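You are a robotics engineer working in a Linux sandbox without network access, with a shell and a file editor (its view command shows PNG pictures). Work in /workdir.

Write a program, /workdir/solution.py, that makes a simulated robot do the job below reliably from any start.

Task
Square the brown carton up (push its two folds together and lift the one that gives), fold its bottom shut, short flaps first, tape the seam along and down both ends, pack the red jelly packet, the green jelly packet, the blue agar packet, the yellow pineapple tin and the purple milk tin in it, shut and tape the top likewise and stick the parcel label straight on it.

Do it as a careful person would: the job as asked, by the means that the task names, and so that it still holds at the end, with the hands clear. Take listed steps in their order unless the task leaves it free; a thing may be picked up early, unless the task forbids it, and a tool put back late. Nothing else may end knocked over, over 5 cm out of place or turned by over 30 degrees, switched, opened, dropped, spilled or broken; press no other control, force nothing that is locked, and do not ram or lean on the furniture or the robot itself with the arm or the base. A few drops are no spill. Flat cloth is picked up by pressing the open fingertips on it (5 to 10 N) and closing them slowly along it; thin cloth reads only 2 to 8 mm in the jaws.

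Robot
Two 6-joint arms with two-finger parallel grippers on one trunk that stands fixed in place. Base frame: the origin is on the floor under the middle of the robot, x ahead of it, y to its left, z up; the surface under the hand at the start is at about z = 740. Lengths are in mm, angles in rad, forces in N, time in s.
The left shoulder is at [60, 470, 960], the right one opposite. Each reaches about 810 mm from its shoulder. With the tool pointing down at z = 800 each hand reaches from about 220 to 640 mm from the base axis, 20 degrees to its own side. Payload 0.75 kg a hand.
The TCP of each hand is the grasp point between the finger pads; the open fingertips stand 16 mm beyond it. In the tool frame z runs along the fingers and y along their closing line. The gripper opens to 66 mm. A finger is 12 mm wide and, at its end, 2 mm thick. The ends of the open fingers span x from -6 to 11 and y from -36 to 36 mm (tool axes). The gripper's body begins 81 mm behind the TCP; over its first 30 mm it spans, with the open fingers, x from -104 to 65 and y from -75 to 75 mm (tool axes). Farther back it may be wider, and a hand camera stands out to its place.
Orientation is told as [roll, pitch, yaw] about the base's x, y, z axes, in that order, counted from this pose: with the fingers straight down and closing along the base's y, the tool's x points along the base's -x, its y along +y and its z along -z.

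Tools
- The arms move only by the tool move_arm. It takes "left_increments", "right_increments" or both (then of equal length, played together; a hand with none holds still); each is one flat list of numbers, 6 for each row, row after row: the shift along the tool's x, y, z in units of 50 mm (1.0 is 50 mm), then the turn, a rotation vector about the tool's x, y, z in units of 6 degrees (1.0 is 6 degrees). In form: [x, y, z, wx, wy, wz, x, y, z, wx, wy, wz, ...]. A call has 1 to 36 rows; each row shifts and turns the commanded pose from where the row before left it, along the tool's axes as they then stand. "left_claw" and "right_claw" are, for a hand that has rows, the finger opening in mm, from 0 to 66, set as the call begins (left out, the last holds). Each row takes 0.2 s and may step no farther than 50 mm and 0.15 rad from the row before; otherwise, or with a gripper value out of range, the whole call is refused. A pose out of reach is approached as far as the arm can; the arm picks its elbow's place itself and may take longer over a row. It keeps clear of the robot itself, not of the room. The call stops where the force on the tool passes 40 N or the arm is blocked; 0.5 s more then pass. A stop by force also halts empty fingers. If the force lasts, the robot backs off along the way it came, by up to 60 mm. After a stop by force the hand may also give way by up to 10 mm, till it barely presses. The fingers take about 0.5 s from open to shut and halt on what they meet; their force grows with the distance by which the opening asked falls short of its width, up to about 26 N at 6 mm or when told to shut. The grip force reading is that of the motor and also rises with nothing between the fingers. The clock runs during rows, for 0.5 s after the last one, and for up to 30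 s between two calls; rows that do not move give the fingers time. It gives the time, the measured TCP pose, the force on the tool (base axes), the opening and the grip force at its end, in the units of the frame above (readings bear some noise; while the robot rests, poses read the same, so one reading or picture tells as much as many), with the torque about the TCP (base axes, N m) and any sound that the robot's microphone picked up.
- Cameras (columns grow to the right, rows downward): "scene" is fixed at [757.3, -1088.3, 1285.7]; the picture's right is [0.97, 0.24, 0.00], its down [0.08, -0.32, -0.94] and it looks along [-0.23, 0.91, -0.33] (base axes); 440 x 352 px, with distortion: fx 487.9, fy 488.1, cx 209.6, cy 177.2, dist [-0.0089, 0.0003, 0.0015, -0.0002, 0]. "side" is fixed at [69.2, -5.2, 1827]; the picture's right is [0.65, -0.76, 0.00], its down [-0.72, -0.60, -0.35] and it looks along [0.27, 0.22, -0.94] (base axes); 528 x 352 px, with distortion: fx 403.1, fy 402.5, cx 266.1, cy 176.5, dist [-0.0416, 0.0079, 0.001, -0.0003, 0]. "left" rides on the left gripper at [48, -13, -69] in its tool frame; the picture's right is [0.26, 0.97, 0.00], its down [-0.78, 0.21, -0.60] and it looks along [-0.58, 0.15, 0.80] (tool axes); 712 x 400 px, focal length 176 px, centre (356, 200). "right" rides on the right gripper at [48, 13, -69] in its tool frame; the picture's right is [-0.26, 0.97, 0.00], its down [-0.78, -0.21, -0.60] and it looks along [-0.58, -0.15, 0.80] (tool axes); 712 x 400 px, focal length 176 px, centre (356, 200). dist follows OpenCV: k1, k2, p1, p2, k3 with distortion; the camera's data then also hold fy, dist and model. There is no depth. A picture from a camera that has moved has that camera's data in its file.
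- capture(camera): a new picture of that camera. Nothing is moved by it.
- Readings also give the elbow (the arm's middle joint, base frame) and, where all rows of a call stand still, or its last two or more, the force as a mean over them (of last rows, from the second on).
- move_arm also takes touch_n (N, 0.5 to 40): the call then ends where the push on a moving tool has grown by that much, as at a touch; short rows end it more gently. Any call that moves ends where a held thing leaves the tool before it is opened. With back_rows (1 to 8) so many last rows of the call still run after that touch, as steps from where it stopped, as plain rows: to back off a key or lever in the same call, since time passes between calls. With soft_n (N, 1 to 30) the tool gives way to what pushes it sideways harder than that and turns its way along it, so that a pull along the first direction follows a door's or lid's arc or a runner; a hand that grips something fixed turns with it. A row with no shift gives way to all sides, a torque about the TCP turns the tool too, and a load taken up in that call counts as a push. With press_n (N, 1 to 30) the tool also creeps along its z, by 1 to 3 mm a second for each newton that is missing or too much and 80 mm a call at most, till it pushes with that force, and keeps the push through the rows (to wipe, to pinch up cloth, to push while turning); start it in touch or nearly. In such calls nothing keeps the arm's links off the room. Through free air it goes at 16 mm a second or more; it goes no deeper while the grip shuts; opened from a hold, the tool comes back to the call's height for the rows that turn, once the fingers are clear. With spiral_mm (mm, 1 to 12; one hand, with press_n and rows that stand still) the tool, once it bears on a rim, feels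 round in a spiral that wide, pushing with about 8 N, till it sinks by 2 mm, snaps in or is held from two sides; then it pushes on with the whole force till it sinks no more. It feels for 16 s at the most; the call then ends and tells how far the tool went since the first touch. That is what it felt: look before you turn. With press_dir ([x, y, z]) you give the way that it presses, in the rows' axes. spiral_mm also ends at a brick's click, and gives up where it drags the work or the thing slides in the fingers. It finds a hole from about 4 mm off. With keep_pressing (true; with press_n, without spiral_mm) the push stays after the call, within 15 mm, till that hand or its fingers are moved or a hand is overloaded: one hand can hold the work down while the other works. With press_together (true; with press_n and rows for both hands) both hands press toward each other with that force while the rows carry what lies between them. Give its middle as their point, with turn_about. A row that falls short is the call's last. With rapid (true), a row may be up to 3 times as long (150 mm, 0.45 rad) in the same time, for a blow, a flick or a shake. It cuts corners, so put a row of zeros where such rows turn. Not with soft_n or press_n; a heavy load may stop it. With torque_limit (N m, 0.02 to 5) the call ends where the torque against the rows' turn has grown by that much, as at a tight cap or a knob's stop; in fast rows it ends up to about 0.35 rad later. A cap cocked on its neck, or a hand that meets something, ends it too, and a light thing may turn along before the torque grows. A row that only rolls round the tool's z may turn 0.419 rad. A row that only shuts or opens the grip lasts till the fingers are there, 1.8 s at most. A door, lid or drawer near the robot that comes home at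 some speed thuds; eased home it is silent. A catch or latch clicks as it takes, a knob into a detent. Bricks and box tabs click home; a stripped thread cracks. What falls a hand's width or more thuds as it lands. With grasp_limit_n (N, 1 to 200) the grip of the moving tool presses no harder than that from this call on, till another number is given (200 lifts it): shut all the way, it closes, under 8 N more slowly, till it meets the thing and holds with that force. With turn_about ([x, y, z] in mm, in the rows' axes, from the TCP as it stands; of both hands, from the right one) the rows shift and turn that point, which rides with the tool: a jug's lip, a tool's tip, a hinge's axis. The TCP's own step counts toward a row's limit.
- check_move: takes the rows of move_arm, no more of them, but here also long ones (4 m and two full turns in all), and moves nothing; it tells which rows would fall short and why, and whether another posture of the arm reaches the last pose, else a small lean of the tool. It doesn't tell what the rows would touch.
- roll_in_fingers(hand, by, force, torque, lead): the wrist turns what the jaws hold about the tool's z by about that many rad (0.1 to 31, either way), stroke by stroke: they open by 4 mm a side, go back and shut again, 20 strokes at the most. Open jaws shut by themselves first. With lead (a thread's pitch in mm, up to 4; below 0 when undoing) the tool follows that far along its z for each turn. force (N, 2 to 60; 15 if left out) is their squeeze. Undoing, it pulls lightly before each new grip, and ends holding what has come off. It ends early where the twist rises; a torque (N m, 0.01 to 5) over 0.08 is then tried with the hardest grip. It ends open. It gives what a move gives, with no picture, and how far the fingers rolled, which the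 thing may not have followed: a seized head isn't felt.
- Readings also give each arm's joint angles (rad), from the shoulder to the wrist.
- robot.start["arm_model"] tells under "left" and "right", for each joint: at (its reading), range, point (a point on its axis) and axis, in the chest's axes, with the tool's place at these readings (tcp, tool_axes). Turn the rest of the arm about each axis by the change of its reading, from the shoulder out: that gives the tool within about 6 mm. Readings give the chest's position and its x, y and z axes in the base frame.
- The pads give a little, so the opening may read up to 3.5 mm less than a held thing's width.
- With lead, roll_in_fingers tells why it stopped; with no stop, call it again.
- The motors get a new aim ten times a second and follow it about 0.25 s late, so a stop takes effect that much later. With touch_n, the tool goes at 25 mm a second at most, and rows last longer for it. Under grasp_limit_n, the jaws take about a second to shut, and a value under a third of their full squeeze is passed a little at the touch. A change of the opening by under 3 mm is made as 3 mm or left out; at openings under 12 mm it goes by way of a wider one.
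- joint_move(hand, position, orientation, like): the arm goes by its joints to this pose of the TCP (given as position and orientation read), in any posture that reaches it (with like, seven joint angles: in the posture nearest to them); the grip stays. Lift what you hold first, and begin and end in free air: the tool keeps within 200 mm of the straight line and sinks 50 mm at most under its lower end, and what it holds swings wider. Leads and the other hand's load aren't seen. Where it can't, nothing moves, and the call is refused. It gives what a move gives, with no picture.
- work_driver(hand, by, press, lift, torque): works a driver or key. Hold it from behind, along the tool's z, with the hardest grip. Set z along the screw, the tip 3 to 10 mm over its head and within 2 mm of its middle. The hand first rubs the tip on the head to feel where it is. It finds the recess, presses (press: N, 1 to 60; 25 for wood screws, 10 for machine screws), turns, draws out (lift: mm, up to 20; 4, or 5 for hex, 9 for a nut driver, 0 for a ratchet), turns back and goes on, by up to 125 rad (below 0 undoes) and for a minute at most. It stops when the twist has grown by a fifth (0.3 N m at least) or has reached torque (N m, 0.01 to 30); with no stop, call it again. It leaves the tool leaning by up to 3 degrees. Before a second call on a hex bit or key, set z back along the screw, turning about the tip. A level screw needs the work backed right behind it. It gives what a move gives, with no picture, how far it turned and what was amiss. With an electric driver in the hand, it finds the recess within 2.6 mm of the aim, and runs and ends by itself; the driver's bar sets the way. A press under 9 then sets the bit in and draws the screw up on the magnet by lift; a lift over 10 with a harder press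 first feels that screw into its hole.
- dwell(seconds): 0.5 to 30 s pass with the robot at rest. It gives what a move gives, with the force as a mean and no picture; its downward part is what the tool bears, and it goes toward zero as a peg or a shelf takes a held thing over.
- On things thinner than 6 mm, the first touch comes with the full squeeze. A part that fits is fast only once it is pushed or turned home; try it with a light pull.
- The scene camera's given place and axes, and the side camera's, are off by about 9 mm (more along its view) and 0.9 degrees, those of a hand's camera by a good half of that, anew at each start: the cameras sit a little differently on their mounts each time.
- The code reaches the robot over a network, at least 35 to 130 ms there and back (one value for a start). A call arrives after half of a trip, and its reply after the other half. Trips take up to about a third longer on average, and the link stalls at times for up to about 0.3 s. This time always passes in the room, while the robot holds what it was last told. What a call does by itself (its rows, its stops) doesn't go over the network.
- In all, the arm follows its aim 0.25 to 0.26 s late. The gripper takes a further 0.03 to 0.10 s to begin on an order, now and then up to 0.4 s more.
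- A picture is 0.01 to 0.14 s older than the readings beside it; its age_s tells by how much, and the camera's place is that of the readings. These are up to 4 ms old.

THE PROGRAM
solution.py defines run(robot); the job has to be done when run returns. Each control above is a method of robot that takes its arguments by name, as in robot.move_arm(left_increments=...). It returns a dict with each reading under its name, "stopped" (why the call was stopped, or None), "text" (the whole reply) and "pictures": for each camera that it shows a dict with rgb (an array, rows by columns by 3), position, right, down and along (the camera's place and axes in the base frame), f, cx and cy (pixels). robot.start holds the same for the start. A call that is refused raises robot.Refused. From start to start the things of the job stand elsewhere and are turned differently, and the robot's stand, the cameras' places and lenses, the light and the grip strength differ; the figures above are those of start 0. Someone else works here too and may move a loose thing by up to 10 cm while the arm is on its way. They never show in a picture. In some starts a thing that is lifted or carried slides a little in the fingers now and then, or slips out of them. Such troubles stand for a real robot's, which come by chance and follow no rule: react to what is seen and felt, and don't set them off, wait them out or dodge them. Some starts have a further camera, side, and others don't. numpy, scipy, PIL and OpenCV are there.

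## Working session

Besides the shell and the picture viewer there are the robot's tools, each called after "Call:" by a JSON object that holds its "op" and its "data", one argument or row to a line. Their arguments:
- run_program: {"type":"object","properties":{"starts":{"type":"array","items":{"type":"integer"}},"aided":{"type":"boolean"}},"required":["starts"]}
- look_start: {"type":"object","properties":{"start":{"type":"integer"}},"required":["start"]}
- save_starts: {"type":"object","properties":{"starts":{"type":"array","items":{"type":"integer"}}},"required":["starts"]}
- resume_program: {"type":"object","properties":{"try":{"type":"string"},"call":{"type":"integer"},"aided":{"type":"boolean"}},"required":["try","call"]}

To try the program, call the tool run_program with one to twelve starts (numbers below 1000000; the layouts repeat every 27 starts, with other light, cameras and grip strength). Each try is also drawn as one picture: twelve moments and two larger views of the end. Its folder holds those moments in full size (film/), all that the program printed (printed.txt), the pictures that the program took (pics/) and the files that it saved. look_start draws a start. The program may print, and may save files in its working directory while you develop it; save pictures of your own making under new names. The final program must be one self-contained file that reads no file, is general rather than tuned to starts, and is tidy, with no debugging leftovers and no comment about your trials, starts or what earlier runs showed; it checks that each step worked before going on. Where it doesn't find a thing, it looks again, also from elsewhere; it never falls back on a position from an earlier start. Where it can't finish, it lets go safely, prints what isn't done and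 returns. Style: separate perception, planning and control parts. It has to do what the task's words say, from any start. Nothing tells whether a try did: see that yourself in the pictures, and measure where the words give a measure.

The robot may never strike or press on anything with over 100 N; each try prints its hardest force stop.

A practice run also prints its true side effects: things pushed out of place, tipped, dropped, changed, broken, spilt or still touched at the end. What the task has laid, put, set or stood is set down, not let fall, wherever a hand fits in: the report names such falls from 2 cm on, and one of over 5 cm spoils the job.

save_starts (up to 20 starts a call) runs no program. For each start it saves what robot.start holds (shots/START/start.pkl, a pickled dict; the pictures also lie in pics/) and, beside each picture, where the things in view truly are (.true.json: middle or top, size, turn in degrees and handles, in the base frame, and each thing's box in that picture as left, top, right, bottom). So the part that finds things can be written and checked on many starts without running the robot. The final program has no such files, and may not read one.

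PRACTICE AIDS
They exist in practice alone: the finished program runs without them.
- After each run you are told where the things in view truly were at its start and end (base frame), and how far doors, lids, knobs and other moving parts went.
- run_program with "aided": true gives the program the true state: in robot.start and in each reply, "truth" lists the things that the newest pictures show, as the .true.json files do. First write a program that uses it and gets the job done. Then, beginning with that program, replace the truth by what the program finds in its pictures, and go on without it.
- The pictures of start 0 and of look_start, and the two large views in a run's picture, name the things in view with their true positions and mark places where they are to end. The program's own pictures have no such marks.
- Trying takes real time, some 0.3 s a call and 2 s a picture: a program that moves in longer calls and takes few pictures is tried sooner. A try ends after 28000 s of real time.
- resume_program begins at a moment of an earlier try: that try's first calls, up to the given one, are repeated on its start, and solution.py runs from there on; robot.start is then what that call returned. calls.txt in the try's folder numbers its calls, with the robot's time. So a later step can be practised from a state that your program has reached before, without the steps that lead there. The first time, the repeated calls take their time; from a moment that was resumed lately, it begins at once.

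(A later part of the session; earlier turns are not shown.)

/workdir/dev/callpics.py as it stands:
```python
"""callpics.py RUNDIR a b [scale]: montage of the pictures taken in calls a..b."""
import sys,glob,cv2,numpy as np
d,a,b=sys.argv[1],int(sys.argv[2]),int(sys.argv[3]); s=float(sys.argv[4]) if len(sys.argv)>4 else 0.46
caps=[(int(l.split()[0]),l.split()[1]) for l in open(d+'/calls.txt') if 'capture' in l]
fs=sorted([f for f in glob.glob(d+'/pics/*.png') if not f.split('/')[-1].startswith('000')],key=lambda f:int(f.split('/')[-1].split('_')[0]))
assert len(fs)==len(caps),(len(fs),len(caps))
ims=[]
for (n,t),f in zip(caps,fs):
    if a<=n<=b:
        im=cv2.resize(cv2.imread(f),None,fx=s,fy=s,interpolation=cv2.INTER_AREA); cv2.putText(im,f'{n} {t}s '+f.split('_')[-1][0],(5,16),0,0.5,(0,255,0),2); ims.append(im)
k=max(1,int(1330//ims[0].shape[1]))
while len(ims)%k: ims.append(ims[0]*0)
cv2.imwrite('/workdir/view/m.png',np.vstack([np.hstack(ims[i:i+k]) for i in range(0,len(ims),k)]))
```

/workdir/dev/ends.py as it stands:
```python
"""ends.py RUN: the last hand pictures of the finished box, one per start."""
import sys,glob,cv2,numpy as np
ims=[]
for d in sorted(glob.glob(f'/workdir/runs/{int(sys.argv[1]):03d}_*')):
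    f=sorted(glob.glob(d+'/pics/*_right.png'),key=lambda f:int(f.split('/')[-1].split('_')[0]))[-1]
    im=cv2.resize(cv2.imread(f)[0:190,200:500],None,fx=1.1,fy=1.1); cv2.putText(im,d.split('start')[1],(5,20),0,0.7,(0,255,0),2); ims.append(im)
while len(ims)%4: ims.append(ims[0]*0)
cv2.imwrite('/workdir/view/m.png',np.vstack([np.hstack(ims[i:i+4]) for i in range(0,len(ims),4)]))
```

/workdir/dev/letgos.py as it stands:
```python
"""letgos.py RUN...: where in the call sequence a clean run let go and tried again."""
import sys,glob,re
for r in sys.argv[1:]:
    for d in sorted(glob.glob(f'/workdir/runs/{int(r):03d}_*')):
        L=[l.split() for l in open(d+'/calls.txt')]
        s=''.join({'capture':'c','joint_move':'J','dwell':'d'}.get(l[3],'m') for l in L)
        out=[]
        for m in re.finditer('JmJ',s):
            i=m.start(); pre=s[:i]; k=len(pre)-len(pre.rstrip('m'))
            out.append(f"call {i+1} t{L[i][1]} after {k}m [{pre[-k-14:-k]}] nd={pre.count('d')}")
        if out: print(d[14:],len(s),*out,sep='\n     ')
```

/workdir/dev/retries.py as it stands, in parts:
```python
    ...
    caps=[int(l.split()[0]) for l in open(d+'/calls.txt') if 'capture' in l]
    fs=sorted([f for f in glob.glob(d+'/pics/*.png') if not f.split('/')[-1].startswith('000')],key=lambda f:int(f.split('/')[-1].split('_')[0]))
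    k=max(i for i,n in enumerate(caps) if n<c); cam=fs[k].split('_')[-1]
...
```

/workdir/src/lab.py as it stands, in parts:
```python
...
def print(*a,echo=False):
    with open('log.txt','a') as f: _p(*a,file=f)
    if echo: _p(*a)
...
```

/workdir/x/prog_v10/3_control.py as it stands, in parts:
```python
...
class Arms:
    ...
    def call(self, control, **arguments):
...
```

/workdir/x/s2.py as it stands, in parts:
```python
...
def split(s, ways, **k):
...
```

View /workdir/view/m.png

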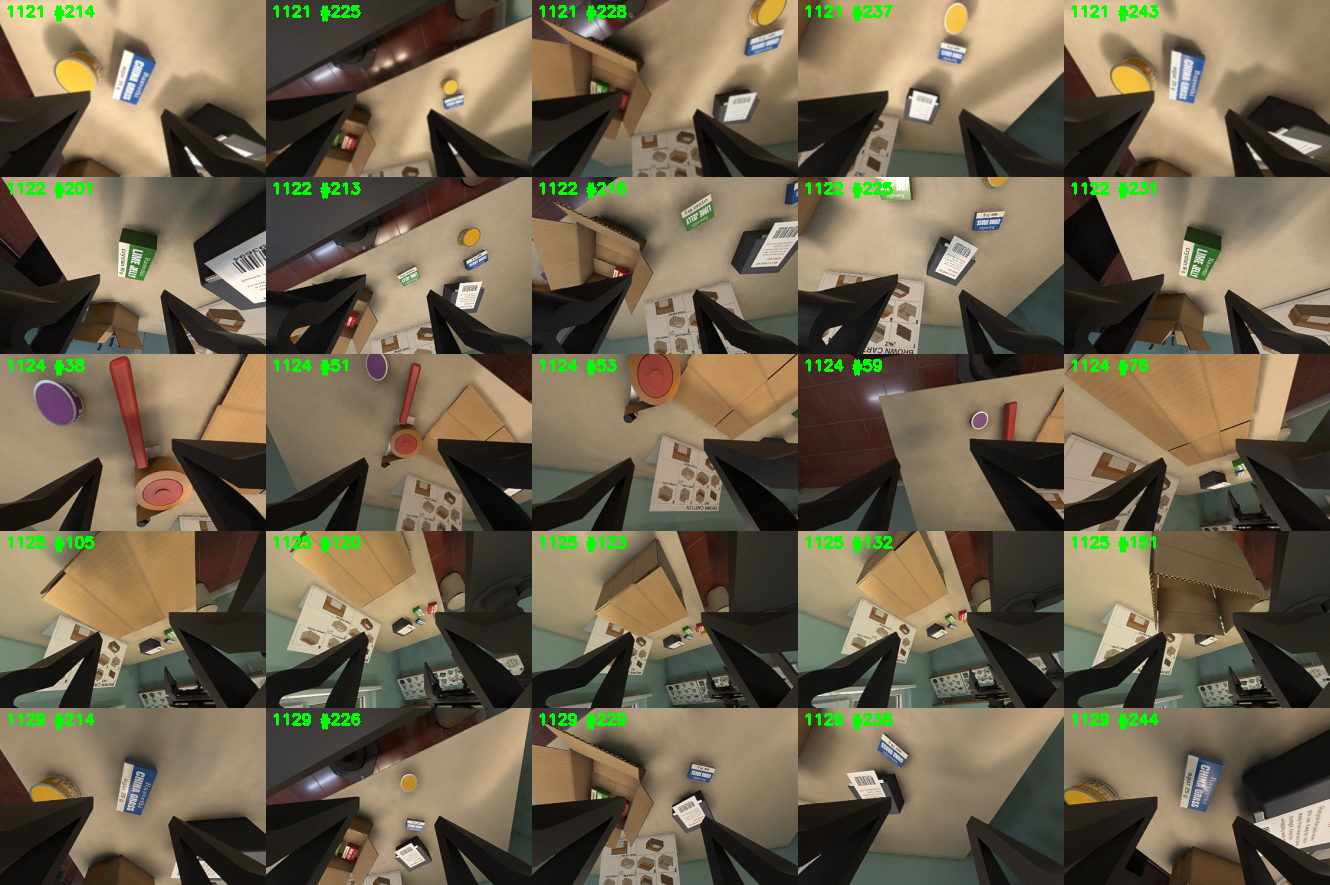

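Call:
{"op": "run_program", "data": {
  "starts": [1133,1134,1135]
}}

```text
start 1133: the program ran to its end; ended at 900 s after 390 calls; force stops 0; side effects: none; picture: runs/204_start1133/film.png
truly, at the start (base frame, mm): brown carton middle [476.0, 39.0, 742.0], turned -102.0 degrees; red jelly packet middle [330.0, 269.0, 755.0], turned -101.0 degrees; brown carton inside top [437.0, 47.0, 818.0], turned -102.0 degrees; green jelly packet middle [411.0, 234.0, 755.0], turned -80.0 degrees; blue agar packet middle [408.0, 384.0, 752.0], turned -123.0 degrees; yellow pineapple tin middle [322.0, 401.0, 758.0], turned -90.0 degrees; purple milk tin middle [372.0, -446.0, 757.0], turned -90.0 degrees; parcel label middle [550.0, 277.0, 815.0], turned -119.0 degrees; brown carton back bottom flap middle [362.0, -90.0, 751.0], turned to 0.0 degrees (shut 90.0, open 0.0); brown carton right bottom flap middle [360.0, -120.0, 744.0], turned to -0.0 degrees (shut 90.0, open 0.0); brown carton front bottom flap middle [394.0, 57.0, 742.0], turned to 0.0 degrees (shut 90.0, open 0.0); brown carton back wall middle [444.0, -108.0, 751.0], turned to 178.0 degrees (shut 90.0, open 0.0); brown carton left bottom flap middle [404.0, 85.0, 748.0], turned to 0.0 degrees (shut 90.0, open 0.0); label feeder middle [572.0, 265.0, 777.0], turned -119.0 degrees; brown carton right wall middle [438.0, -137.0, 744.0], turned to 2.0 degrees (shut 90.0, open 0.0); brown carton left wall middle [483.0, 68.0, 748.0], turned to 2.0 degrees (shut 90.0, open 0.0)
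truly, at the end (base frame, mm): brown carton middle [450.0, 66.0, 787.0], turned -52.0 degrees; red jelly packet middle [457.0, -7.0, 762.0], turned -53.0 degrees; green jelly packet middle [399.0, -52.0, 762.0], turned -54.0 degrees; blue agar packet middle [328.0, 49.0, 759.0], turned -52.0 degrees; yellow pineapple tin middle [381.0, 93.0, 765.0], turned -64.0 degrees; purple milk tin middle [402.0, 33.0, 762.0], turned -81.0 degrees; parcel label middle [369.0, -1.0, 835.0], turned -141.0 degrees; red tape gun middle [443.0, -317.0, 769.0], turned 9.0 degrees; label feeder middle [572.0, 265.0, 777.0], turned -119.0 degrees; brown carton left top flap middle [351.0, 71.0, 829.0], turned to 90.0 degrees (shut 90.0, open 0.0); brown carton left wall middle [326.0, 100.0, 787.0], turned to 87.5 degrees (shut 90.0, open 0.0); brown carton front top flap middle [420.0, 42.0, 833.0], turned to 90.3 degrees (shut 90.0, open 0.0); brown carton right top flap middle [434.0, -39.0, 829.0], turned to 90.0 degrees (shut 90.0, open 0.0); brown carton right wall middle [459.0, -68.0, 787.0], turned to 87.5 degrees (shut 90.0, open 0.0); brown carton back top flap middle [364.0, -11.0, 833.0], turned to 90.3 degrees (shut 90.0, open 0.0); brown carton left bottom flap middle [351.0, 71.0, 745.0], turned to 89.7 degrees (shut 90.0, open 0.0)
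truly, parts that move: brown carton back bottom flap turns from 90 (shut) to 0 (open) degrees: 0 at the start, 0 to 90.6 on the way, 90 at the end; brown carton right bottom flap turns from 90 (shut) to 0 (open) degrees: -0 at the start, -1.2 to 172 on the way, 89.7 at the end; brown carton front bottom flap turns from 90 (shut) to 0 (open) degrees: 0 at the start, 0 to 90.5 on the way, 90.1 at the end; brown carton back wall turns from 90 (shut) to 0 (open) degrees: 178 at the start, 45 to 178 on the way, 92.5 at the end; brown carton left bottom flap turns from 90 (shut) to 0 (open) degrees: 0 at the start, -1.1 to 172 on the way, 89.7 at the end; brown carton right wall turns from 90 (shut) to 0 (open) degrees: 2 at the start, 2 to 135 on the way, 87.5 at the end; brown carton left wall turns from 90 (shut) to 0 (open) degrees: 2 at the start, 2 to 135 on the way, 87.5 at the end; brown carton back top flap turns from 90 (shut) to 0 (open) degrees: 0 at the start, -78.6 to 90.3 on the way, 90.3 at the end
The box is packed, taped and labelled.

start 1134: the program ran to its end; ended at 1134 s after 456 calls; force stops 0; side effects: none; picture: runs/204_start1134/film.png
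truly, at the start (base frame, mm): brown carton middle [464.0, 188.0, 742.0], turned -98.0 degrees; red jelly packet middle [320.0, 434.0, 755.0], turned -92.0 degrees; brown carton inside top [425.0, 193.0, 818.0], turned -98.0 degrees; green jelly packet middle [415.0, 393.0, 755.0], turned -104.0 degrees; blue agar packet middle [442.0, 517.0, 752.0], turned -71.0 degrees; yellow pineapple tin middle [337.0, 554.0, 758.0], turned -89.0 degrees; purple milk tin middle [399.0, -297.0, 757.0], turned -102.0 degrees; parcel label middle [558.0, 443.0, 815.0], turned -109.0 degrees; brown carton left bottom flap middle [389.0, 229.0, 748.0], turned to 0.0 degrees (shut 90.0, open 0.0); label feeder middle [583.0, 435.0, 777.0], turned -109.0 degrees; brown carton front bottom flap middle [381.0, 200.0, 742.0], turned to 0.0 degrees (shut 90.0, open 0.0); brown carton left wall middle [468.0, 218.0, 748.0], turned to 2.0 degrees (shut 90.0, open 0.0); brown carton left top flap middle [548.0, 207.0, 748.0], turned to 0.0 degrees (shut 90.0, open 0.0); brown carton front top flap middle [547.0, 176.0, 742.0], turned to 0.0 degrees (shut 90.0, open 0.0); red tape gun middle [460.0, -165.0, 769.0], turned 10.0 degrees
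truly, at the end (base frame, mm): brown carton middle [461.0, 78.0, 787.0], turned -50.0 degrees; red jelly packet middle [468.0, 5.0, 762.0], turned -51.0 degrees; brown carton inside top [402.0, 29.0, 748.0], turned -50.0 degrees; green jelly packet middle [413.0, -45.0, 762.0], turned -54.0 degrees; blue agar packet middle [341.0, 57.0, 759.0], turned -51.0 degrees; yellow pineapple tin middle [391.0, 105.0, 765.0], turned -64.0 degrees; purple milk tin middle [420.0, 46.0, 760.0], turned -85.0 degrees; parcel label middle [381.0, 6.0, 835.0], turned -140.0 degrees; label feeder middle [583.0, 435.0, 777.0], turned -109.0 degrees; red tape gun middle [447.0, -186.0, 769.0], turned 10.0 degrees; brown carton left top flap middle [362.0, 81.0, 829.0], turned to 90.0 degrees (shut 90.0, open 0.0); brown carton left wall middle [336.0, 109.0, 787.0], turned to 87.4 degrees (shut 90.0, open 0.0); brown carton front top flap middle [432.0, 54.0, 833.0], turned to 90.3 degrees (shut 90.0, open 0.0); brown carton right top flap middle [447.0, -27.0, 829.0], turned to 90.0 degrees (shut 90.0, open 0.0); brown carton right wall middle [472.0, -55.0, 787.0], turned to 87.4 degrees (shut 90.0, open 0.0); brown carton left bottom flap middle [362.0, 81.0, 745.0], turned to 89.7 degrees (shut 90.0, open 0.0)
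truly, parts that move: brown carton left bottom flap turns from 90 (shut) to 0 (open) degrees: 0 at the start, -0.9 to 172 on the way, 89.7 at the end; brown carton front bottom flap turns from 90 (shut) to 0 (open) degrees: 0 at the start, -1.4 to 90.5 on the way, 90.1 at the end; brown carton left wall turns from 90 (shut) to 0 (open) degrees: 2 at the start, 2 to 135 on the way, 87.4 at the end; brown carton left top flap turns from 90 (shut) to 0 (open) degrees: 0 at the start, -74.3 to 116.8 on the way, 90 at the end; brown carton front top flap turns from 90 (shut) to 0 (open) degrees: 0 at the start, -74.2 to 90.5 on the way, 90.3 at the end; brown carton back wall turns from 90 (shut) to 0 (open) degrees: 178 at the start, 45 to 178 on the way, 92.6 at the end; brown carton back bottom flap turns from 90 (shut) to 0 (open) degrees: 0 at the start, -1.5 to 90.6 on the way, 90 at the end; brown carton right bottom flap turns from 90 (shut) to 0 (open) degrees: -0 at the start, -0.5 to 172 on the way, 89.7 at the end
The box is packed, taped and labelled.

start 1135: the program ran to its end; ended at 1248 s after 531 calls; force stops 0; side effects: none; picture: runs/204_start1135/film.png
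truly, at the start (base frame, mm): brown carton middle [428.0, 71.0, 742.0], turned -84.0 degrees; red jelly packet middle [325.0, 339.0, 755.0], turned -96.0 degrees; brown carton inside top [388.0, 67.0, 818.0], turned -84.0 degrees; green jelly packet middle [415.0, 306.0, 755.0], turned -100.0 degrees; blue agar packet middle [400.0, 415.0, 752.0], turned -94.0 degrees; yellow pineapple tin middle [330.0, 453.0, 758.0], turned -93.0 degrees; purple milk tin middle [372.0, -392.0, 757.0], turned -99.0 degrees; parcel label middle [529.0, 342.0, 815.0], turned -97.0 degrees; brown carton front bottom flap middle [344.0, 63.0, 742.0], turned to 0.0 degrees (shut 90.0, open 0.0); brown carton left bottom flap middle [345.0, 93.0, 748.0], turned to 0.0 degrees (shut 90.0, open 0.0); brown carton back bottom flap middle [359.0, -87.0, 751.0], turned to 0.0 degrees (shut 90.0, open 0.0); brown carton left wall middle [425.0, 101.0, 748.0], turned to 2.0 degrees (shut 90.0, open 0.0); brown carton back wall middle [442.0, -78.0, 751.0], turned to 178.0 degrees (shut 90.0, open 0.0); brown carton left top flap middle [504.0, 109.0, 748.0], turned to 0.0 degrees (shut 90.0, open 0.0); brown carton front top flap middle [511.0, 79.0, 742.0], turned to 0.0 degrees (shut 90.0, open 0.0); brown carton back top flap middle [526.0, -70.0, 751.0], turned to 0.0 degrees (shut 90.0, open 0.0)
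truly, at the end (base frame, mm): brown carton middle [449.0, 75.0, 787.0], turned -52.0 degrees; red jelly packet middle [461.0, 3.0, 762.0], turned -54.0 degrees; brown carton inside top [388.0, 28.0, 748.0], turned -52.0 degrees; green jelly packet middle [402.0, -44.0, 762.0], turned 131.0 degrees; blue agar packet middle [326.0, 56.0, 759.0], turned -52.0 degrees; yellow pineapple tin middle [375.0, 99.0, 765.0], turned -65.0 degrees; purple milk tin middle [402.0, 44.0, 762.0], turned -95.0 degrees; parcel label middle [367.0, 8.0, 835.0], turned -142.0 degrees; red tape gun middle [439.0, -268.0, 769.0], turned 9.0 degrees; label feeder middle [555.0, 339.0, 777.0], turned -97.0 degrees; brown carton left top flap middle [349.0, 80.0, 829.0], turned to 90.0 degrees (shut 90.0, open 0.0); brown carton left wall middle [324.0, 109.0, 787.0], turned to 87.4 degrees (shut 90.0, open 0.0); brown carton front top flap middle [419.0, 52.0, 833.0], turned to 90.3 degrees (shut 90.0, open 0.0); brown carton right top flap middle [431.0, -30.0, 829.0], turned to 90.0 degrees (shut 90.0, open 0.0); brown carton right wall middle [456.0, -59.0, 787.0], turned to 87.4 degrees (shut 90.0, open 0.0); brown carton left bottom flap middle [349.0, 80.0, 745.0], turned to 89.7 degrees (shut 90.0, open 0.0)
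truly, parts that move: brown carton front bottom flap turns from 90 (shut) to 0 (open) degrees: 0 at the start, -0.1 to 90.6 on the way, 90.1 at the end; brown carton left bottom flap turns from 90 (shut) to 0 (open) degrees: 0 at the start, -0.8 to 172 on the way, 89.7 at the end; brown carton back bottom flap turns from 90 (shut) to 0 (open) degrees: 0 at the start, -0.6 to 90.6 on the way, 90 at the end; brown carton left wall turns from 90 (shut) to 0 (open) degrees: 2 at the start, 2 to 135 on the way, 87.4 at the end; brown carton back wall turns from 90 (shut) to 0 (open) degrees: 178 at the start, 45 to 178 on the way, 92.6 at the end; brown carton left top flap turns from 90 (shut) to 0 (open) degrees: 0 at the start, -72.9 to 115.4 on the way, 90 at the end; brown carton front top flap turns from 90 (shut) to 0 (open) degrees: 0 at the start, -73.4 to 90.6 on the way, 90.3 at the end; brown carton back top flap turns from 90 (shut) to 0 (open) degrees: 0 at the start, -81.4 to 90.3 on the way, 90.3 at the end
The box is packed, taped and labelled.
```

```bash
cd /workdir && for s in 1123 1130; do echo == $s; python3 - <<EOF
L=[l.split() for l in open('/workdir/runs/203_start$s/calls.txt')]
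s=''.join({'capture':'c','joint_move':'J','dwell':'d'}.get(l[3],'m') for l in L)
for i in range(0,len(s),50): print(i+1,s[i:i+50])
EOF
done; ls dev
```

```text
== 1123
1 JJmccmccmccmccmccmccmccmccmccmccmccmmcmmmmmmmmmmmm
51 cmmccmmmmmccmmmmmmmmmmmmmmccmmmmmmmmmmmmmmccmmmmmm
101 ccmmmdmmccmcmmmmmmmmcmcmmmmmmmmmmmmmmmmmmmmmmmmmcc
151 mccmmmmmmmmmmccmmmmmmmmccmmmmmmmccmcmmmmmcmmmmmcmc
201 mmmmmcmmmmmcmcmcmmmmmcmmmmmcmcmmmmmcmmmmmcmcmmmmmc
251 mmmmmcmccmmmccmmmmmmmcmcmmmmdmmccmcmmmmmmmmcmcmmmm
301 mmmmmmmmmmmmmmmmmmmmmccmccmmcmmmmmmmmmmmmcmmccmmcm
351 JmmmmmmmmmmmmmcmJm
== 1130
1 JJmccmccmccmccmccmccmccmccmccmccmccmmcmmmmmmmmmmmm
51 cmcmmccmmmmmccmmmmmmmmmmmmmccmmmmmmmmmmmmmmccmmmmm
101 mccmmmdmmccmcmmmmmmmmcmcmmmmmmmmmmmmmmmmmmmmmmmmmc
151 cmccmmmmmmmmmmccmmmmmmmmccmmmmmmmccmcmmmmmcmmmmmcm
201 cmmmmmcmmmmmcmcmmmmmcmmmmmcmcmmmmmcmmmmmcmcmmmmmcm
251 mmmmcmccmmmmmmmcmcmmmmdmmccmcmmmmmmmmcmcmmmmmmmmmm
301 mmmmmmmmmmmmmmmccmccmmcmmmmmmmmmmmmcmcmmccmmcmJmmm
351 mmmmmmmmmmcmJm
build.sh
callpics.py
calls.sh
dry.py
dryjob.py
ed.py
ends.py
go.sh
harness.py
laystat.py
letgos.py
lg.sh
lg2.sh
lib.py
recal.py
retries.py
roller.py
sq.py
survey.py
tapestat.py
tapestat2.py
x.sh
```

```bash
cd /workdir && python3 dev/ends.py 204 && cp view/m.png view/ends204.png && python3 dev/letgos.py 204; for s in 1133 1134 1135; do echo == $s; python3 - <<EOF
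L=[l.split() for l in open('/workdir/runs/204_start$s/calls.txt')]
s=''.join({'capture':'c','joint_move':'J','dwell':'d'}.get(l[3],'m') for l in L)
for i in range(0,len(s),50): print(i+1,s[i:i+50])
EOF
done
python3 dev/callpics.py runs/203_start1123 250 262 0.6; cp view/m.png view/p1123.png;  python3 dev/callpics.py runs/203_start1130 250 259 0.6; cp view/m.png view/p1130.png; python3 - <<EOF
import cv2,numpy as np
a=[cv2.imread('/workdir/view/'+n) for n in ('p1123.png','p1130.png')]
print([x.shape for x in a])
cv2.imwrite('/workdir/view/packed.png',np.vstack(a))
EOF
```

```text
204_start1133
     390
     call 219 t496.8 after 5m [mmmmmcmmmmmcmc] nd=1
204_start1135
     531
     call 220 t501.5 after 5m [mmmmmcmmmmmcmc] nd=1
== 1133
1 JJmccmccmccmccmccmccmccmccmccmccmccmmcmmmmmmmmmmmm
51 cmmccmmmmmccmmmmmmmmmmmmmccmmmmmmmmmmmmmmccmmmmmmc
101 cmmmdmmccmcmmmmmmmmcmcmmmmmmmmmmmmmmmmmmmmmmmmmccm
151 ccmmmmmmmmmmccmmmmmmmmccmmmmmmmccmcmmmmmcmmmmmcmcm
201 mmmmcmmmmmcmcmmmmmJmJmcmccmccmccmccmccmccmcmmmmmcm
251 mmmmcmcmmmmmcmmmmmcmcmmmmmcmmmmmcmccmmmmmmmcmcmmmm
301 dmmccmcmmmmmmmmcmcmmmmmmmmmmmmmmmmmmmmmmmmmccmccmm
351 cmmmmmmmmmmmmcmmccmmcmJmmmmmmmmmmmmmcmJm
== 1134
1 JJmccmccmccmccmccmccmccmccmccmccmccmmcmmmmmmmmmmmm
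51 cmmccmmmmmccmmmmmmmmmmmmmmmccmmmmmmmmmmmmmmccmmmmm
101 mccmmmdmmccmcmmmmmmmmcmcmmmmmmmmmmmmmmmmmmmmmmmmmc
151 cmccmmmmmmmmmmccmmmmmmmmccmmmmmmmccmcmmmmmcmmmmmcm
201 cmcmmmmmcmmmmmcmcmmmmmcmmmmmcmcmmmmmcmmmmmcmcmmmmm
251 cmmmmmcmccmmmmmmmcmcmmmmdmmccmcmmmmmmmmcmcmmmmmmmm
301 mmmmmmmmmmmmmmmmmccmccmccmcmmmmmmmmcmcmmmmmmmmmmmm
351 mmmmmmmmmmmmmccmccmccmcmmmmmmmmcmcmmmmmmmmmmmmmmmm
401 mmmmmmmmmccmccmmcmmmmmmmmmmmmcmmccmmcmJmmmmmmmmmmm
451 mmcmJm
== 1135
1 JJmccmccmccmccmccmccmccmccmccmccmccmmcmmmmmmmmmmmm
51 cmmccmmmmmccmmmmmmmmmmmmmmccmmmmmmmmmmmmmmccmmmmmm
101 ccmmmdmmccmcmmmmmmmmcmcmmmmmmmmmmmmmmmmmmmmmmmmmcc
151 mccmmmmmmmmmmccmmmmmmmmccmmmmmmmccmcmmmmmcmmmmmcmc
201 mmmmmcmmmmmcmcmmmmmJmJmcmccmccmccmccmccmccmcmmmmmc
251 mmmmmcmcmmmmmcmmmmmcmcmmmmmcmmmmmcmccmmmmmmmcmcmmm
301 mdmmccmcmmmmmmmmcmcmmmmmmmmmmmmmmmmmmmmmmmmmccmccm
351 ccmcmmmmmmmmcmcmmmmmmmmmmmmmmmmmmmmmmmmmccmccmccmc
401 mmmmmmmmcmcmmmmmmmmmmmmmmmmmmmmmmmmmccmccmccmcmmmm
451 mmmmcmcmmmmmmmmmmmmmmmmmmmmmmmmmccmccmmcmmmmmmmmmm
501 mmcmcmmccmmcmJmmmmmmmmmmmmmcmJm
[(480, 1281, 3), (240, 1281, 3)]
```

View /workdir/view/ends204.png

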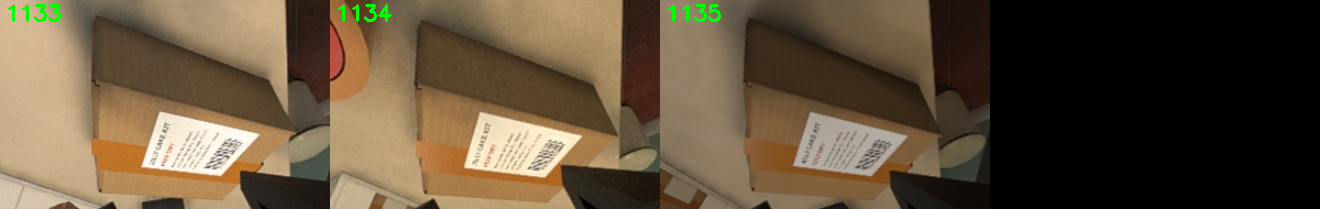

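View /workdir/view/packed.png

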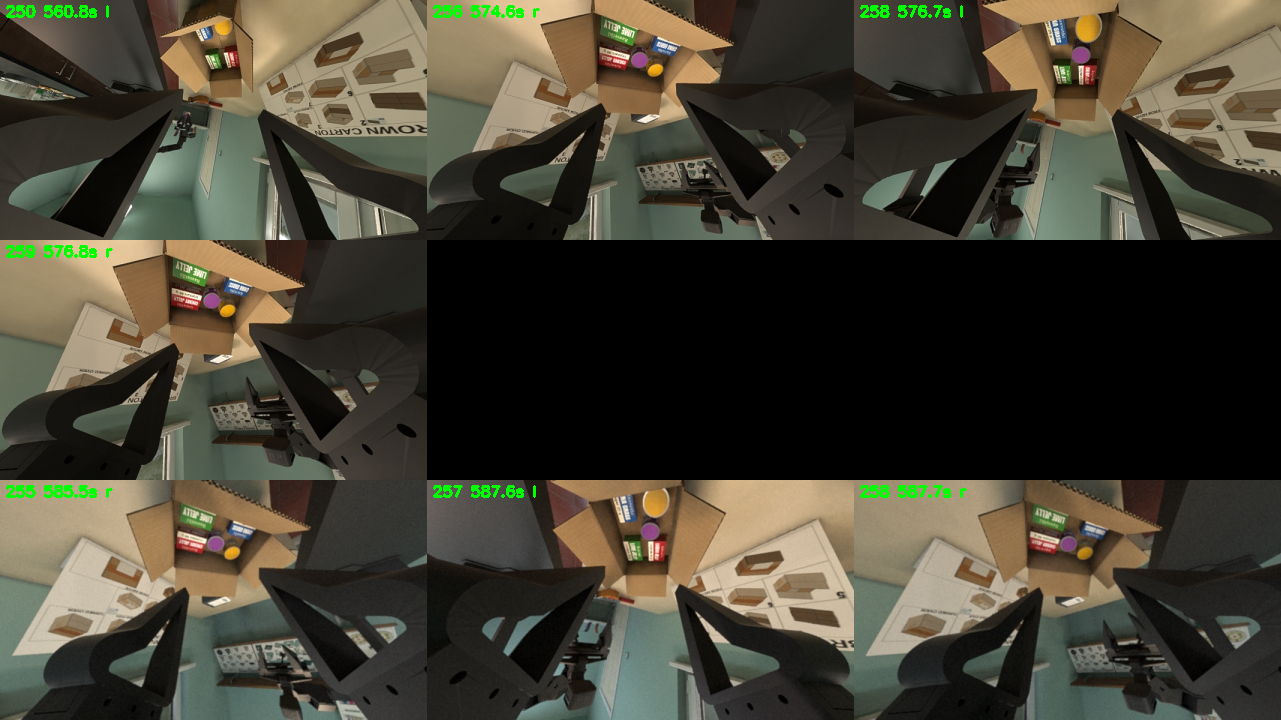

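```bash
cd /workdir && ls prog && grep -n "def " prog/*.py | grep -i -E "tape|seam|seal|strip"; python3 dev/callpics.py runs/204_start1135 345 486 0.46
```

```text
0_base.py
1_see.py
2_plan.py
3_control.py
4_job.py
prog/1_see.py:336:    def striped(self):
prog/1_see.py:612:def mind_stripe(views, good, spot):
prog/1_see.py:767:def shows_tape(views, spot, top):
prog/1_see.py:774:def seam_is_taped(views, spot, top):
prog/1_see.py:782:def ends_are_taped(views, spot, top):
prog/2_plan.py:552:def on_seam(grip, harder):
prog/2_plan.py:588:def fit_to_tape(hold):
prog/4_job.py:477:    def draw_tape(self, aside, harder):
prog/4_job.py:509:    def tape(self):
prog/4_job.py:525:            def taped(more):
```

View /workdir/view/m.png

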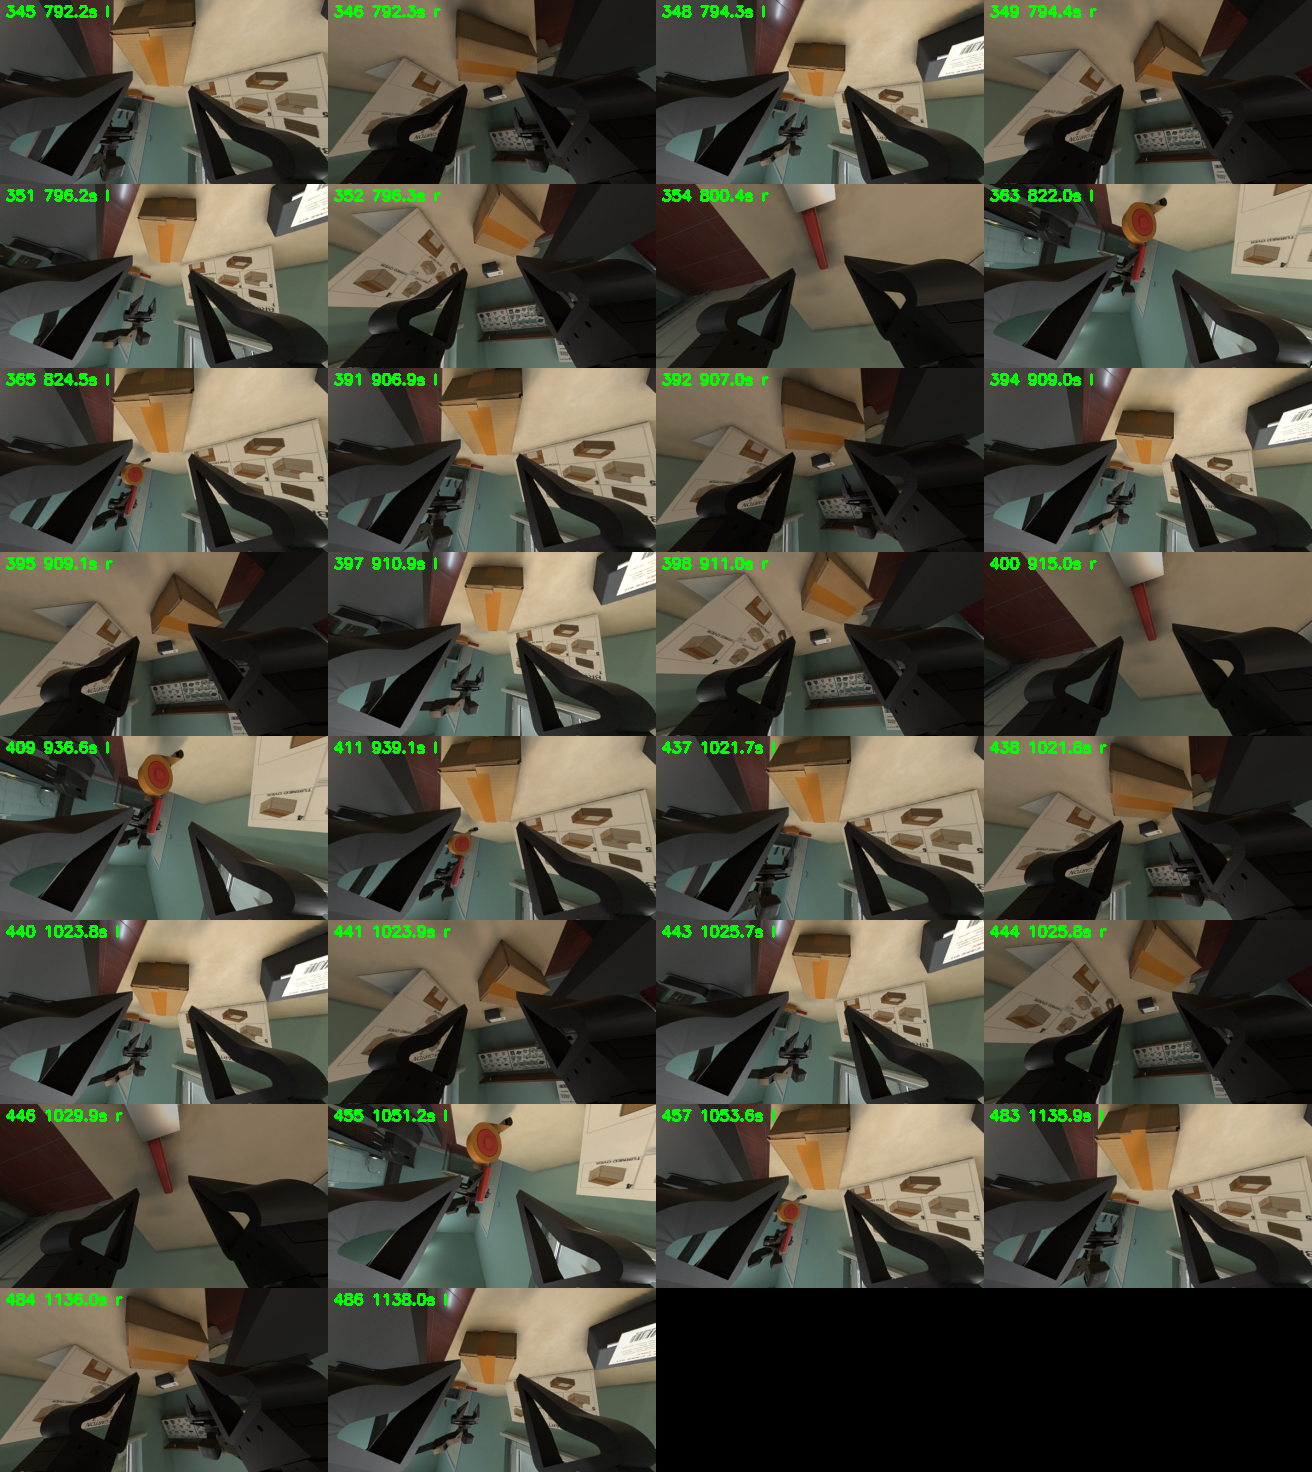

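```bash
cd /workdir && cat > dev/zoomcalls.py <<'EOF'
"""zoomcalls.py RUNDIR x0 y0 x1 y1 scale call...: crops of the pictures taken in these calls."""
import sys,glob,cv2,numpy as np
d=sys.argv[1]; x0,y0,x1,y1=map(int,sys.argv[2:6]); s=float(sys.argv[6]); want=list(map(int,sys.argv[7:]))
caps=[int(l.split()[0]) for l in open(d+'/calls.txt') if 'capture' in l]
fs=sorted([f for f in glob.glob(d+'/pics/*.png') if not f.split('/')[-1].startswith('000')],key=lambda f:int(f.split('/')[-1].split('_')[0]))
ims=[]
for n in want:
    im=cv2.resize(cv2.imread(fs[caps.index(n)])[y0:y1,x0:x1],None,fx=s,fy=s,interpolation=cv2.INTER_CUBIC)
    im=(255*(im/255.)**0.7).astype(np.uint8)
    cv2.putText(im,str(n),(5,16),0,0.5,(0,255,0),2); ims.append(im)
k=max(1,min(len(ims),int(1400//ims[0].shape[1])))
while len(ims)%k: ims.append(ims[0]*0)
cv2.imwrite('/workdir/view/m.png',np.vstack([np.hstack(ims[i:i+k]) for i in range(0,len(ims),k)]))
EOF
python3 dev/zoomcalls.py runs/204_start1135 270 40 440 210 2 348 394 440 486; cp view/m.png view/a.png; python3 dev/zoomcalls.py runs/204_start1134 270 40 440 210 2 321 367 413 413; python3 - <<EOF
import cv2,numpy as np
cv2.imwrite('/workdir/view/m.png',np.vstack([cv2.imread('/workdir/view/a.png'),cv2.imread('/workdir/view/m.png')]))
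EOF
sed -n 760,800p prog/1_see.py; sed -n 470,600p prog/2_plan.py; sed -n 395,545p prog/4_job.py
```

```text
        if unit(view.p - here[0]) @ normal > 0.2 and min(map(len, pixels)) > 3:
            a, b = (np.log(np.median(view.rgb[tuple(np.rint(p).astype(int).T[::-1])], axis=0) + 3) for p in pixels)
            if np.linalg.norm(a - b) > 0.12:
                return True
    return False


def shows_tape(views, spot, top):
    """Whether the middle of a level face has the tape's colour."""
    points = np.array([spot.at(u, v, top) for u in range(-60, 61, 10) for v in (-10, 10)])
    tape = np.concatenate([value[shown] for value, shown in (view.colour_at('tape', points) for view in views)])
    return (tape > 0.5).sum() > len(tape) / 2


def seam_is_taped(views, spot, top):
    """Whether tape lies on both long flaps, all along the seam."""
    def patch(u, vs):
        return [spot.at(u + du, v, top) for du in range(-15, 16, 5) for v in vs]
    return all(stands_out(views, patch(u, (side * 6, side * 10)), patch(u, (side * 46, side * 54)), Z)
               for u in (-80, -40, 0, 40, 80) for side in (-1, 1))


def ends_are_taped(views, spot, top):
    def patch(end, vs):
        return [spot.at(end * HALF_LENGTH, v, top - under) for under in range(14, 29, 2) for v in vs]
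    return all(stands_out(views, patch(end, (-10, 0, 10)), patch(end, (-54, -44, 44, 54)), end * spot.U)
               for end in (-1, 1))
def off_long(box, hand):
    s = dict(SIDES)[hand]
    return [box.tips(0, s * 30, 42, -s * 90, 45), box.tips(-s * 30, s * 60, 95, -s * 90, 45)]


def splaying(box, long, start):
    """From inside, the flaps are bent outward to make room for the hands."""
    def axes(hand):
        return aim(-60 if hand == 'left' else 70, 35) if long else aim(box.spot.yaw + 90, 22)
    steps = [{hand: box.on_flap(hand, long, angle, 55, axes(hand), 2 * (angle <= 0), -1) for hand in HANDS}
             for angle in (start, 0, -20, -40, -60, -80)]
    return both([{hand: raised(way, 45) for hand, way in steps[0].items()}] + steps
                + [{hand: raised(way, 85) for hand, way in steps[-2].items()}])


def on_short(box, hand, angle, radius):
    force = np.interp(angle, (-60, 0, 90), (0, 1.5, 2))
    return box.on_flap(hand, False, angle, radius, aim(-dict(SIDES)[hand] * 90, 50), force)


def folding_short(box):
    """The splayed short flaps of the full box are pushed in with closed fingers."""
    outside = [{hand: box.tips(-s * 192, 0, over, -s * 90, 50) for hand, s in SIDES} for over in (115, 14)]
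    return both(outside + [{hand: on_short(box, hand, angle, min(62, 63 - angle / 6)) for hand in HANDS}
                           for angle in (-65, -45, -30, -15, 0, 20, 40, 60, 80, 100, 114)])


def off_short(box):
    """The left hand eases its short flap; the right one leaves its own."""
    return {'left': on_short(box, 'left', 97, 40),
            'right': [box.tips(66, 0, 6, 90, 50), box.tips(80, 0, 66, 90, 50)]}


def bridging(box):
    """The right hand's open fingers come down on both short flaps."""
    return [box.tips(u, -35, over, box.spot.yaw + 90, 25)
            for u, over in ((30, 66), (22, 31), (16, 11), (6, -2), (4, -20))]


def to_far_long(box):
    return [box.tips(-75, 0, 16, -90, 50), box.tips(-110, 0, 96, -90, 50), *outside_long(box, 'left', 165, 20)]


def holding_far_long(box):
    """The left hand, keeping to its own side, folds the far long flap half way; then down, and holds it."""
    ways = folding_long(replace(box, spot=box.spot.shifted(u=-33)), 'left', -60)
    return ways[:8], ways[8:] + [replace(ways[-1], push=-14 * Z)]


def off_bridge(box):
    """The right hand leans away from the left one as it rises."""
    return [box.tips(0, -44, 14, box.spot.yaw + 90, 34), box.tips(8, -95, 70, box.spot.yaw + 100, 40),
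            outside_long(box, 'right', 165, 20)[0]]


# ---- Taping ----------------------------------------------------------------------------

# The roller's way: u, v, height over the top, the gun's lean, push along u, push down.
# v makes up for how far the arm gives sideways under these pushes.
OFF_FIRST_END = ((-140, -6, -6, 0, 0, 0), (-140, -6, -57, 0, 0, 0))
OVER_FIRST_EDGE = ((-122, -6, -4, 5, 2, 0), (-122, -3, 28, 8, 1, 0), (-90, 0, 28, 8, 0.5, 0))
ALONG_SEAM = ((-90, 0, 12, 8, 0.5, 14), (-70, 0, 12, 8, 2.5, 13), (0, 1, 12, 15, 2.5, 13), (96, 2, 12, 45, 2.5, 9))
DOWN_SECOND_END = ((100, 2, 13, 58, 3, 0), (138, 2, 13, 62, 3, 0), (138, 2, -11, 66, 1, 2), (121, 2, -13, 68, -8, 1),
                   (121, 2, -58, 68, -8, 2))
CUTTING = ((121, 2, -56, 34, -5, 0),)
OFF_SECOND_END = ((160, 2, -56, 40, 0, 0), (190, -100, 41, 20, 0, 0))

# One pass after another: how far to the side of the seam it aims, and how much harder it begins.
PASSES = ((0, 0), (-8, 0.5), (8, -0.8), (0, 1), (-12, -0.8), (12, 0.5), (-4, 1), (4, -0.8))


def to_first_end(box):
    places = ((-150, -140, 160 - box.top), (-150, -60, max(-57, 75 - box.top)), (-140, -6, -57))
    return [(*place, 0, 0, 0) for place in places]


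def on_first_end(grip, harder):
    """Onto the wall and up it. Too light a push lays no tape, and too hard a one pries weak fingers open."""
    push = np.interp(grip, (22, 30), (9, 10.5)) + harder
    return ((-123, -6, -57, 0, 0, 0), (-121, -10, -57, -3, push, 0)), ((-121, -10, -6, 0, push, 0),)


def on_seam(grip, harder):
    """Onto the seam, a little way along it and on to its end. Weak fingers let the gun swing, so they push less."""
    share, swing = np.interp(grip, (22, 30), (0.75, 1)) + harder / 10, np.interp(grip, (22, 30), (4, 0))
    states = [(u, v + swing, *rest, share * down) for u, v, *rest, down in ALONG_SEAM]
    return states[:1], states[1:2], states[2:]


def rolling(box, hold, states, aside):
    spot = box.spot.shifted(v=aside)
    return [reaching(spot.at(u, v, box.top + over), about(spot.V, lean) @ aim(spot.yaw + 90, hold.tilt), hold.roller,
                     along * spot.U - down * Z) for u, v, over, lean, along, down in states]


def landing(box, shut):
    """The left hand's open fingers press both long flaps down, then lean out of the gun's way.

    A box that is shut already would be dragged along by that, so they come down on it leaning.
    """
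    states = ((85, -65, 55, 0), (16, -65, 55, 0), (5, -65, 55, 4)) if shut else (
        (85, -18, 28, 0), (46, -18, 28, 2), (8, -18, 28, 8), (7, -42, 35, 6), (7, -60, 50, 6))
    return [box.tips(30, 0, over, box.spot.yaw + swivel, tilt, down)
            for over, swivel, tilt, down in (*states, (5, -65, 55, 17))]


def making_way(box):
    yaw = box.spot.yaw
    return [box.tips(30, 0, 9, yaw - 65, 55), box.tips(30, 15, 51, yaw - 65, 55), box.tips(-10, 110, 91, yaw - 52, 55)]


def steadying(box):
    return [box.tips(-35, 0, over, box.spot.yaw - 27, 45, down) for over, down in ((61, 0), (16, 0), (5, 4), (3, 20))]


SHOWING_GUN = reaching(vec(428, -262, TABLE + 270), aim(75, GUN_TILT), PAD)


def fit_to_tape(hold):
    return abs(hold.tilt - USUAL_HOLD.tilt) < 7 and np.linalg.norm(hold.roller - USUAL_HOLD.roller) < 20


def gun_glance(number):
    return {'left': glance(SHOWING_GUN.p - 60 * Z, aim(-80, 55), (-30, 0, 250), number)}


def end_glances(box, number):
    """Each camera on the end of the box that lies on its side."""
    return {hand: glance(box.spot.at(-s * 95, 0, box.top - 30), aim(azimuth, 32), (-20, 0, 175), number)
            for (hand, s), azimuth in zip(SIDES, (-65, 85))}

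                self.carry_box()
            elif flaps == SPLAYED:
                arms.travel(in_corners(box.spot, 130, 32), CARRYING, claw=4)
                arms.move(sliding(box.spot, WORK), step=7)
            else:
                ways = shifting(box, WORK)
                arms.travel(ways[0], box.top + 120, claw=OPEN)
                arms.move(both(ways[1:]), step=8)
            self.box = replace(box, spot=WORK)

        def done():
            self.see_box(flaps, kind=kind)
            return self.box.spot.is_near(WORK, distance, angle)
        arms = self.arms
        if not self.box.spot.is_near(WORK, distance, angle):
            self.repeat('the box cannot be brought to the work place', act, done)

    def crease_short_flaps(self):
        """Push them in and pinch them against their walls, so that they stay down."""
        def act(number):
            nonlocal pinched
            pinched, angles = False, self.flaps[1::2]
            self.centre_box(UPRIGHT if max(angles) < 15 else self.flaps)
            arms.travel(firsts(self.box.straddling(OVER_SHORT_FLAP)), 255, claw=OPEN)
            arms.move(self.box.straddling(SHORT_FLAP_IN if min(angles) < 40 else SHORT_FLAP_DOWN), step=12, hold=1)
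            if max(arms.lag(hand)[2] for hand in HANDS) < 16:
                arms.stay(HANDS, 11, claw=0, grip=LIGHT)
                pinched = max(map(arms.gap, HANDS)) < 3 * BOARD
                arms.stay(HANDS, 4, claw=50)
            arms.move(self.box.straddling(OFF_SHORT_FLAP), step=15)

        def done():
            """The outline tells only whether a flap leans in; that it is creased has to be felt."""
            self.see_box(*((0, right, 0, left) for right in (90, 10) for left in (90, 10)))
            return pinched and min(self.flaps[1::2]) > 45
        arms, pinched = self.arms, False
        self.repeat('the short flaps do not stay down', act, done, 2 * TRIES)

    def fold_bottom(self):
        def act(number):
            if max(self.flaps[::2]) < 20:
                self.crease_short_flaps()
            self.centre_box(self.flaps, 30, 8)
            outside = {hand: outside_long(self.box, hand, 100, 56) for hand in HANDS}
            arms.travel(firsts(outside), 270, claw=4)
            arms.move(outside, step=15)
            arms.move({hand: folding_long(self.box, hand, 0) for hand in HANDS}, step=7)
            self.let_long_flaps_go()
        arms = self.arms
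        self.repeat('the long flaps do not fold', act, self.long_flaps_folded, TRIES + 1)

    def let_long_flaps_go(self):
        self.arms.wait(5)
        self.arms.move({hand: off_long(self.box, hand) for hand in HANDS}, step=10)

    def long_flaps_folded(self):
        self.see_box(AJAR, *HALF_FOLDED)
        return min(self.flaps[::2]) > 38 and min(self.flaps[1::2]) > 45

    # ---- Taping ------------------------------------------------------------------------

    def take_gun(self):
        """Pick the gun up and see how it lies in the fingers."""
        arms = self.arms
        self.ready_gun()
        self.grasp_gun(to_handle(self.gun, True, TAPE_GRIP))
        taking = gun_taking(self.gun)
        arms.move({'right': taking[1:-1]}, step=15)
        arms.stay(['right'], 3, claw=0, grip=FIRM)
        arms.move({'right': taking[-1]}, step=15)
        arms.carry('right', Load(GUN_WEIGHT, GUN_MIDDLE))
        self.set_down = partial(self.put_gun_down, rescue=True)
        arms.move({'right': [raised(taking[-1], 40), gun_upright(self.gun), SHOWING_GUN]}, step=20, hold=1)
        self.hold = self.search(lambda views: find_hold(views, arms.pose('right')), gun_glance, 290, TRIES)
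        self.check_gun()
        if not self.hold or not fit_to_tape(self.hold):
            raise Mishap('the gun lies badly in the fingers')
        arms.carry('right', Load(GUN_WEIGHT, GUN_MIDDLE, self.hold.roller))

    def put_gun_down(self, rescue=False):
        self.lower_gun(lambda slid: gun_taking(self.gun_place, slid)[::-1], self.gun_place, True, rescue)

    def draw_tape(self, aside, harder):
        def roll(states, **options):
            """Tells whether tape was heard to come off the roll."""
            arms.move({'right': rolling(box, self.hold, states, aside)}, **options)
            return arms.heard('rip')
        arms, box, grip = self.arms, self.box, self.arms.grip('right')
        onto_seam, seam_start, along_seam = on_seam(grip, harder)
        holding = landing(box, min(self.flaps[::2]) > 75)
        arms.travel({'left': holding[0]}, box.top + 100, claw=OPEN)
        arms.move({'left': holding[1:]}, step=6, spin=3.5)
        for extra in (0, -1.5, 1.5):
            onto_first_end, up_first_end = on_first_end(grip, harder + extra)
            roll(OFF_FIRST_END if extra else to_first_end(box))
            if any([roll(onto_first_end, step=5, hold=3), roll(up_first_end, step=6)]):
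                break
        for _ in range(TRIES):
            roll(OVER_FIRST_EDGE, step=6)
            roll(onto_seam, step=4, hold=2)
            if arms.lag('right')[2] > -10:
                break
            # Nothing bears the roller: the box has slid on, and the roller has come down before its edge.
            box = replace(box, spot=box.spot.shifted(u=15))
        roll(seam_start, step=7)
        arms.move({'left': making_way(box)}, step=10)
        roll(along_seam, step=7)
        arms.move({'left': steadying(box)[:2]}, step=15)
        arms.move({'left': steadying(box)[2:]}, step=4)
        roll(DOWN_SECOND_END, step=5)
        roll(CUTTING, step=5, spin=3)
        roll(OFF_SECOND_END, step=15)
        arms.move({'left': steadying(box)[1::-1]}, step=12)

    def tape(self):
        def act(number):
            kind = 'taped card' if number else 'card'
            self.centre_box(self.flaps, 35, 8, kind)
            self.take_gun()
            self.see_box(self.flaps, kind=kind, hands=['left'])
            self.draw_tape(*next(passes))
            self.arms.move({'right': gun_upright(self.gun_place)}, step=20)
            self.put_gun_down()

        def done():
            if self.gun_astray:
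                self.ready_gun()
            self.see_box(SHUT, AJAR, kind='taped card')
            box, views = self.box, self.views

            def taped(more):
                views.extend(more)
                return seam_is_taped(views, box.spot, box.top) and ends_are_taped(views, box.spot, box.top)
            shut = np.mean(self.flaps[::2]) > 66
            return shut and self.search(taped, lambda n: end_glances(box, n), box.top + 45, 2)
        passes = cycle(PASSES)
        self.repeat('the tape does not hold', act, done, len(PASSES) + TRIES)

    # ---- Turning the box over and filling it -------------------------------------------

    def turn_box(self):
        def act(number):
            spot = self.box.spot
            ways = to_corners(spot)
            arms.travel(ways[0], 240, claw=OPEN)
            arms.move(both(ways[1:4]), spin=8)
            arms.move(both(ways[4:]), step=10)
            arms.move(by_corners(spot, STANDING, 0, 35, squeeze=12), hold=2)
            arms.move(turning_over(spot, WORK))
            self.box = replace(self.box, spot=turned_over(WORK))
            arms.move(by_corners(WORK, SITTING - 2, 180, -35, squeeze=12), step=5)
```

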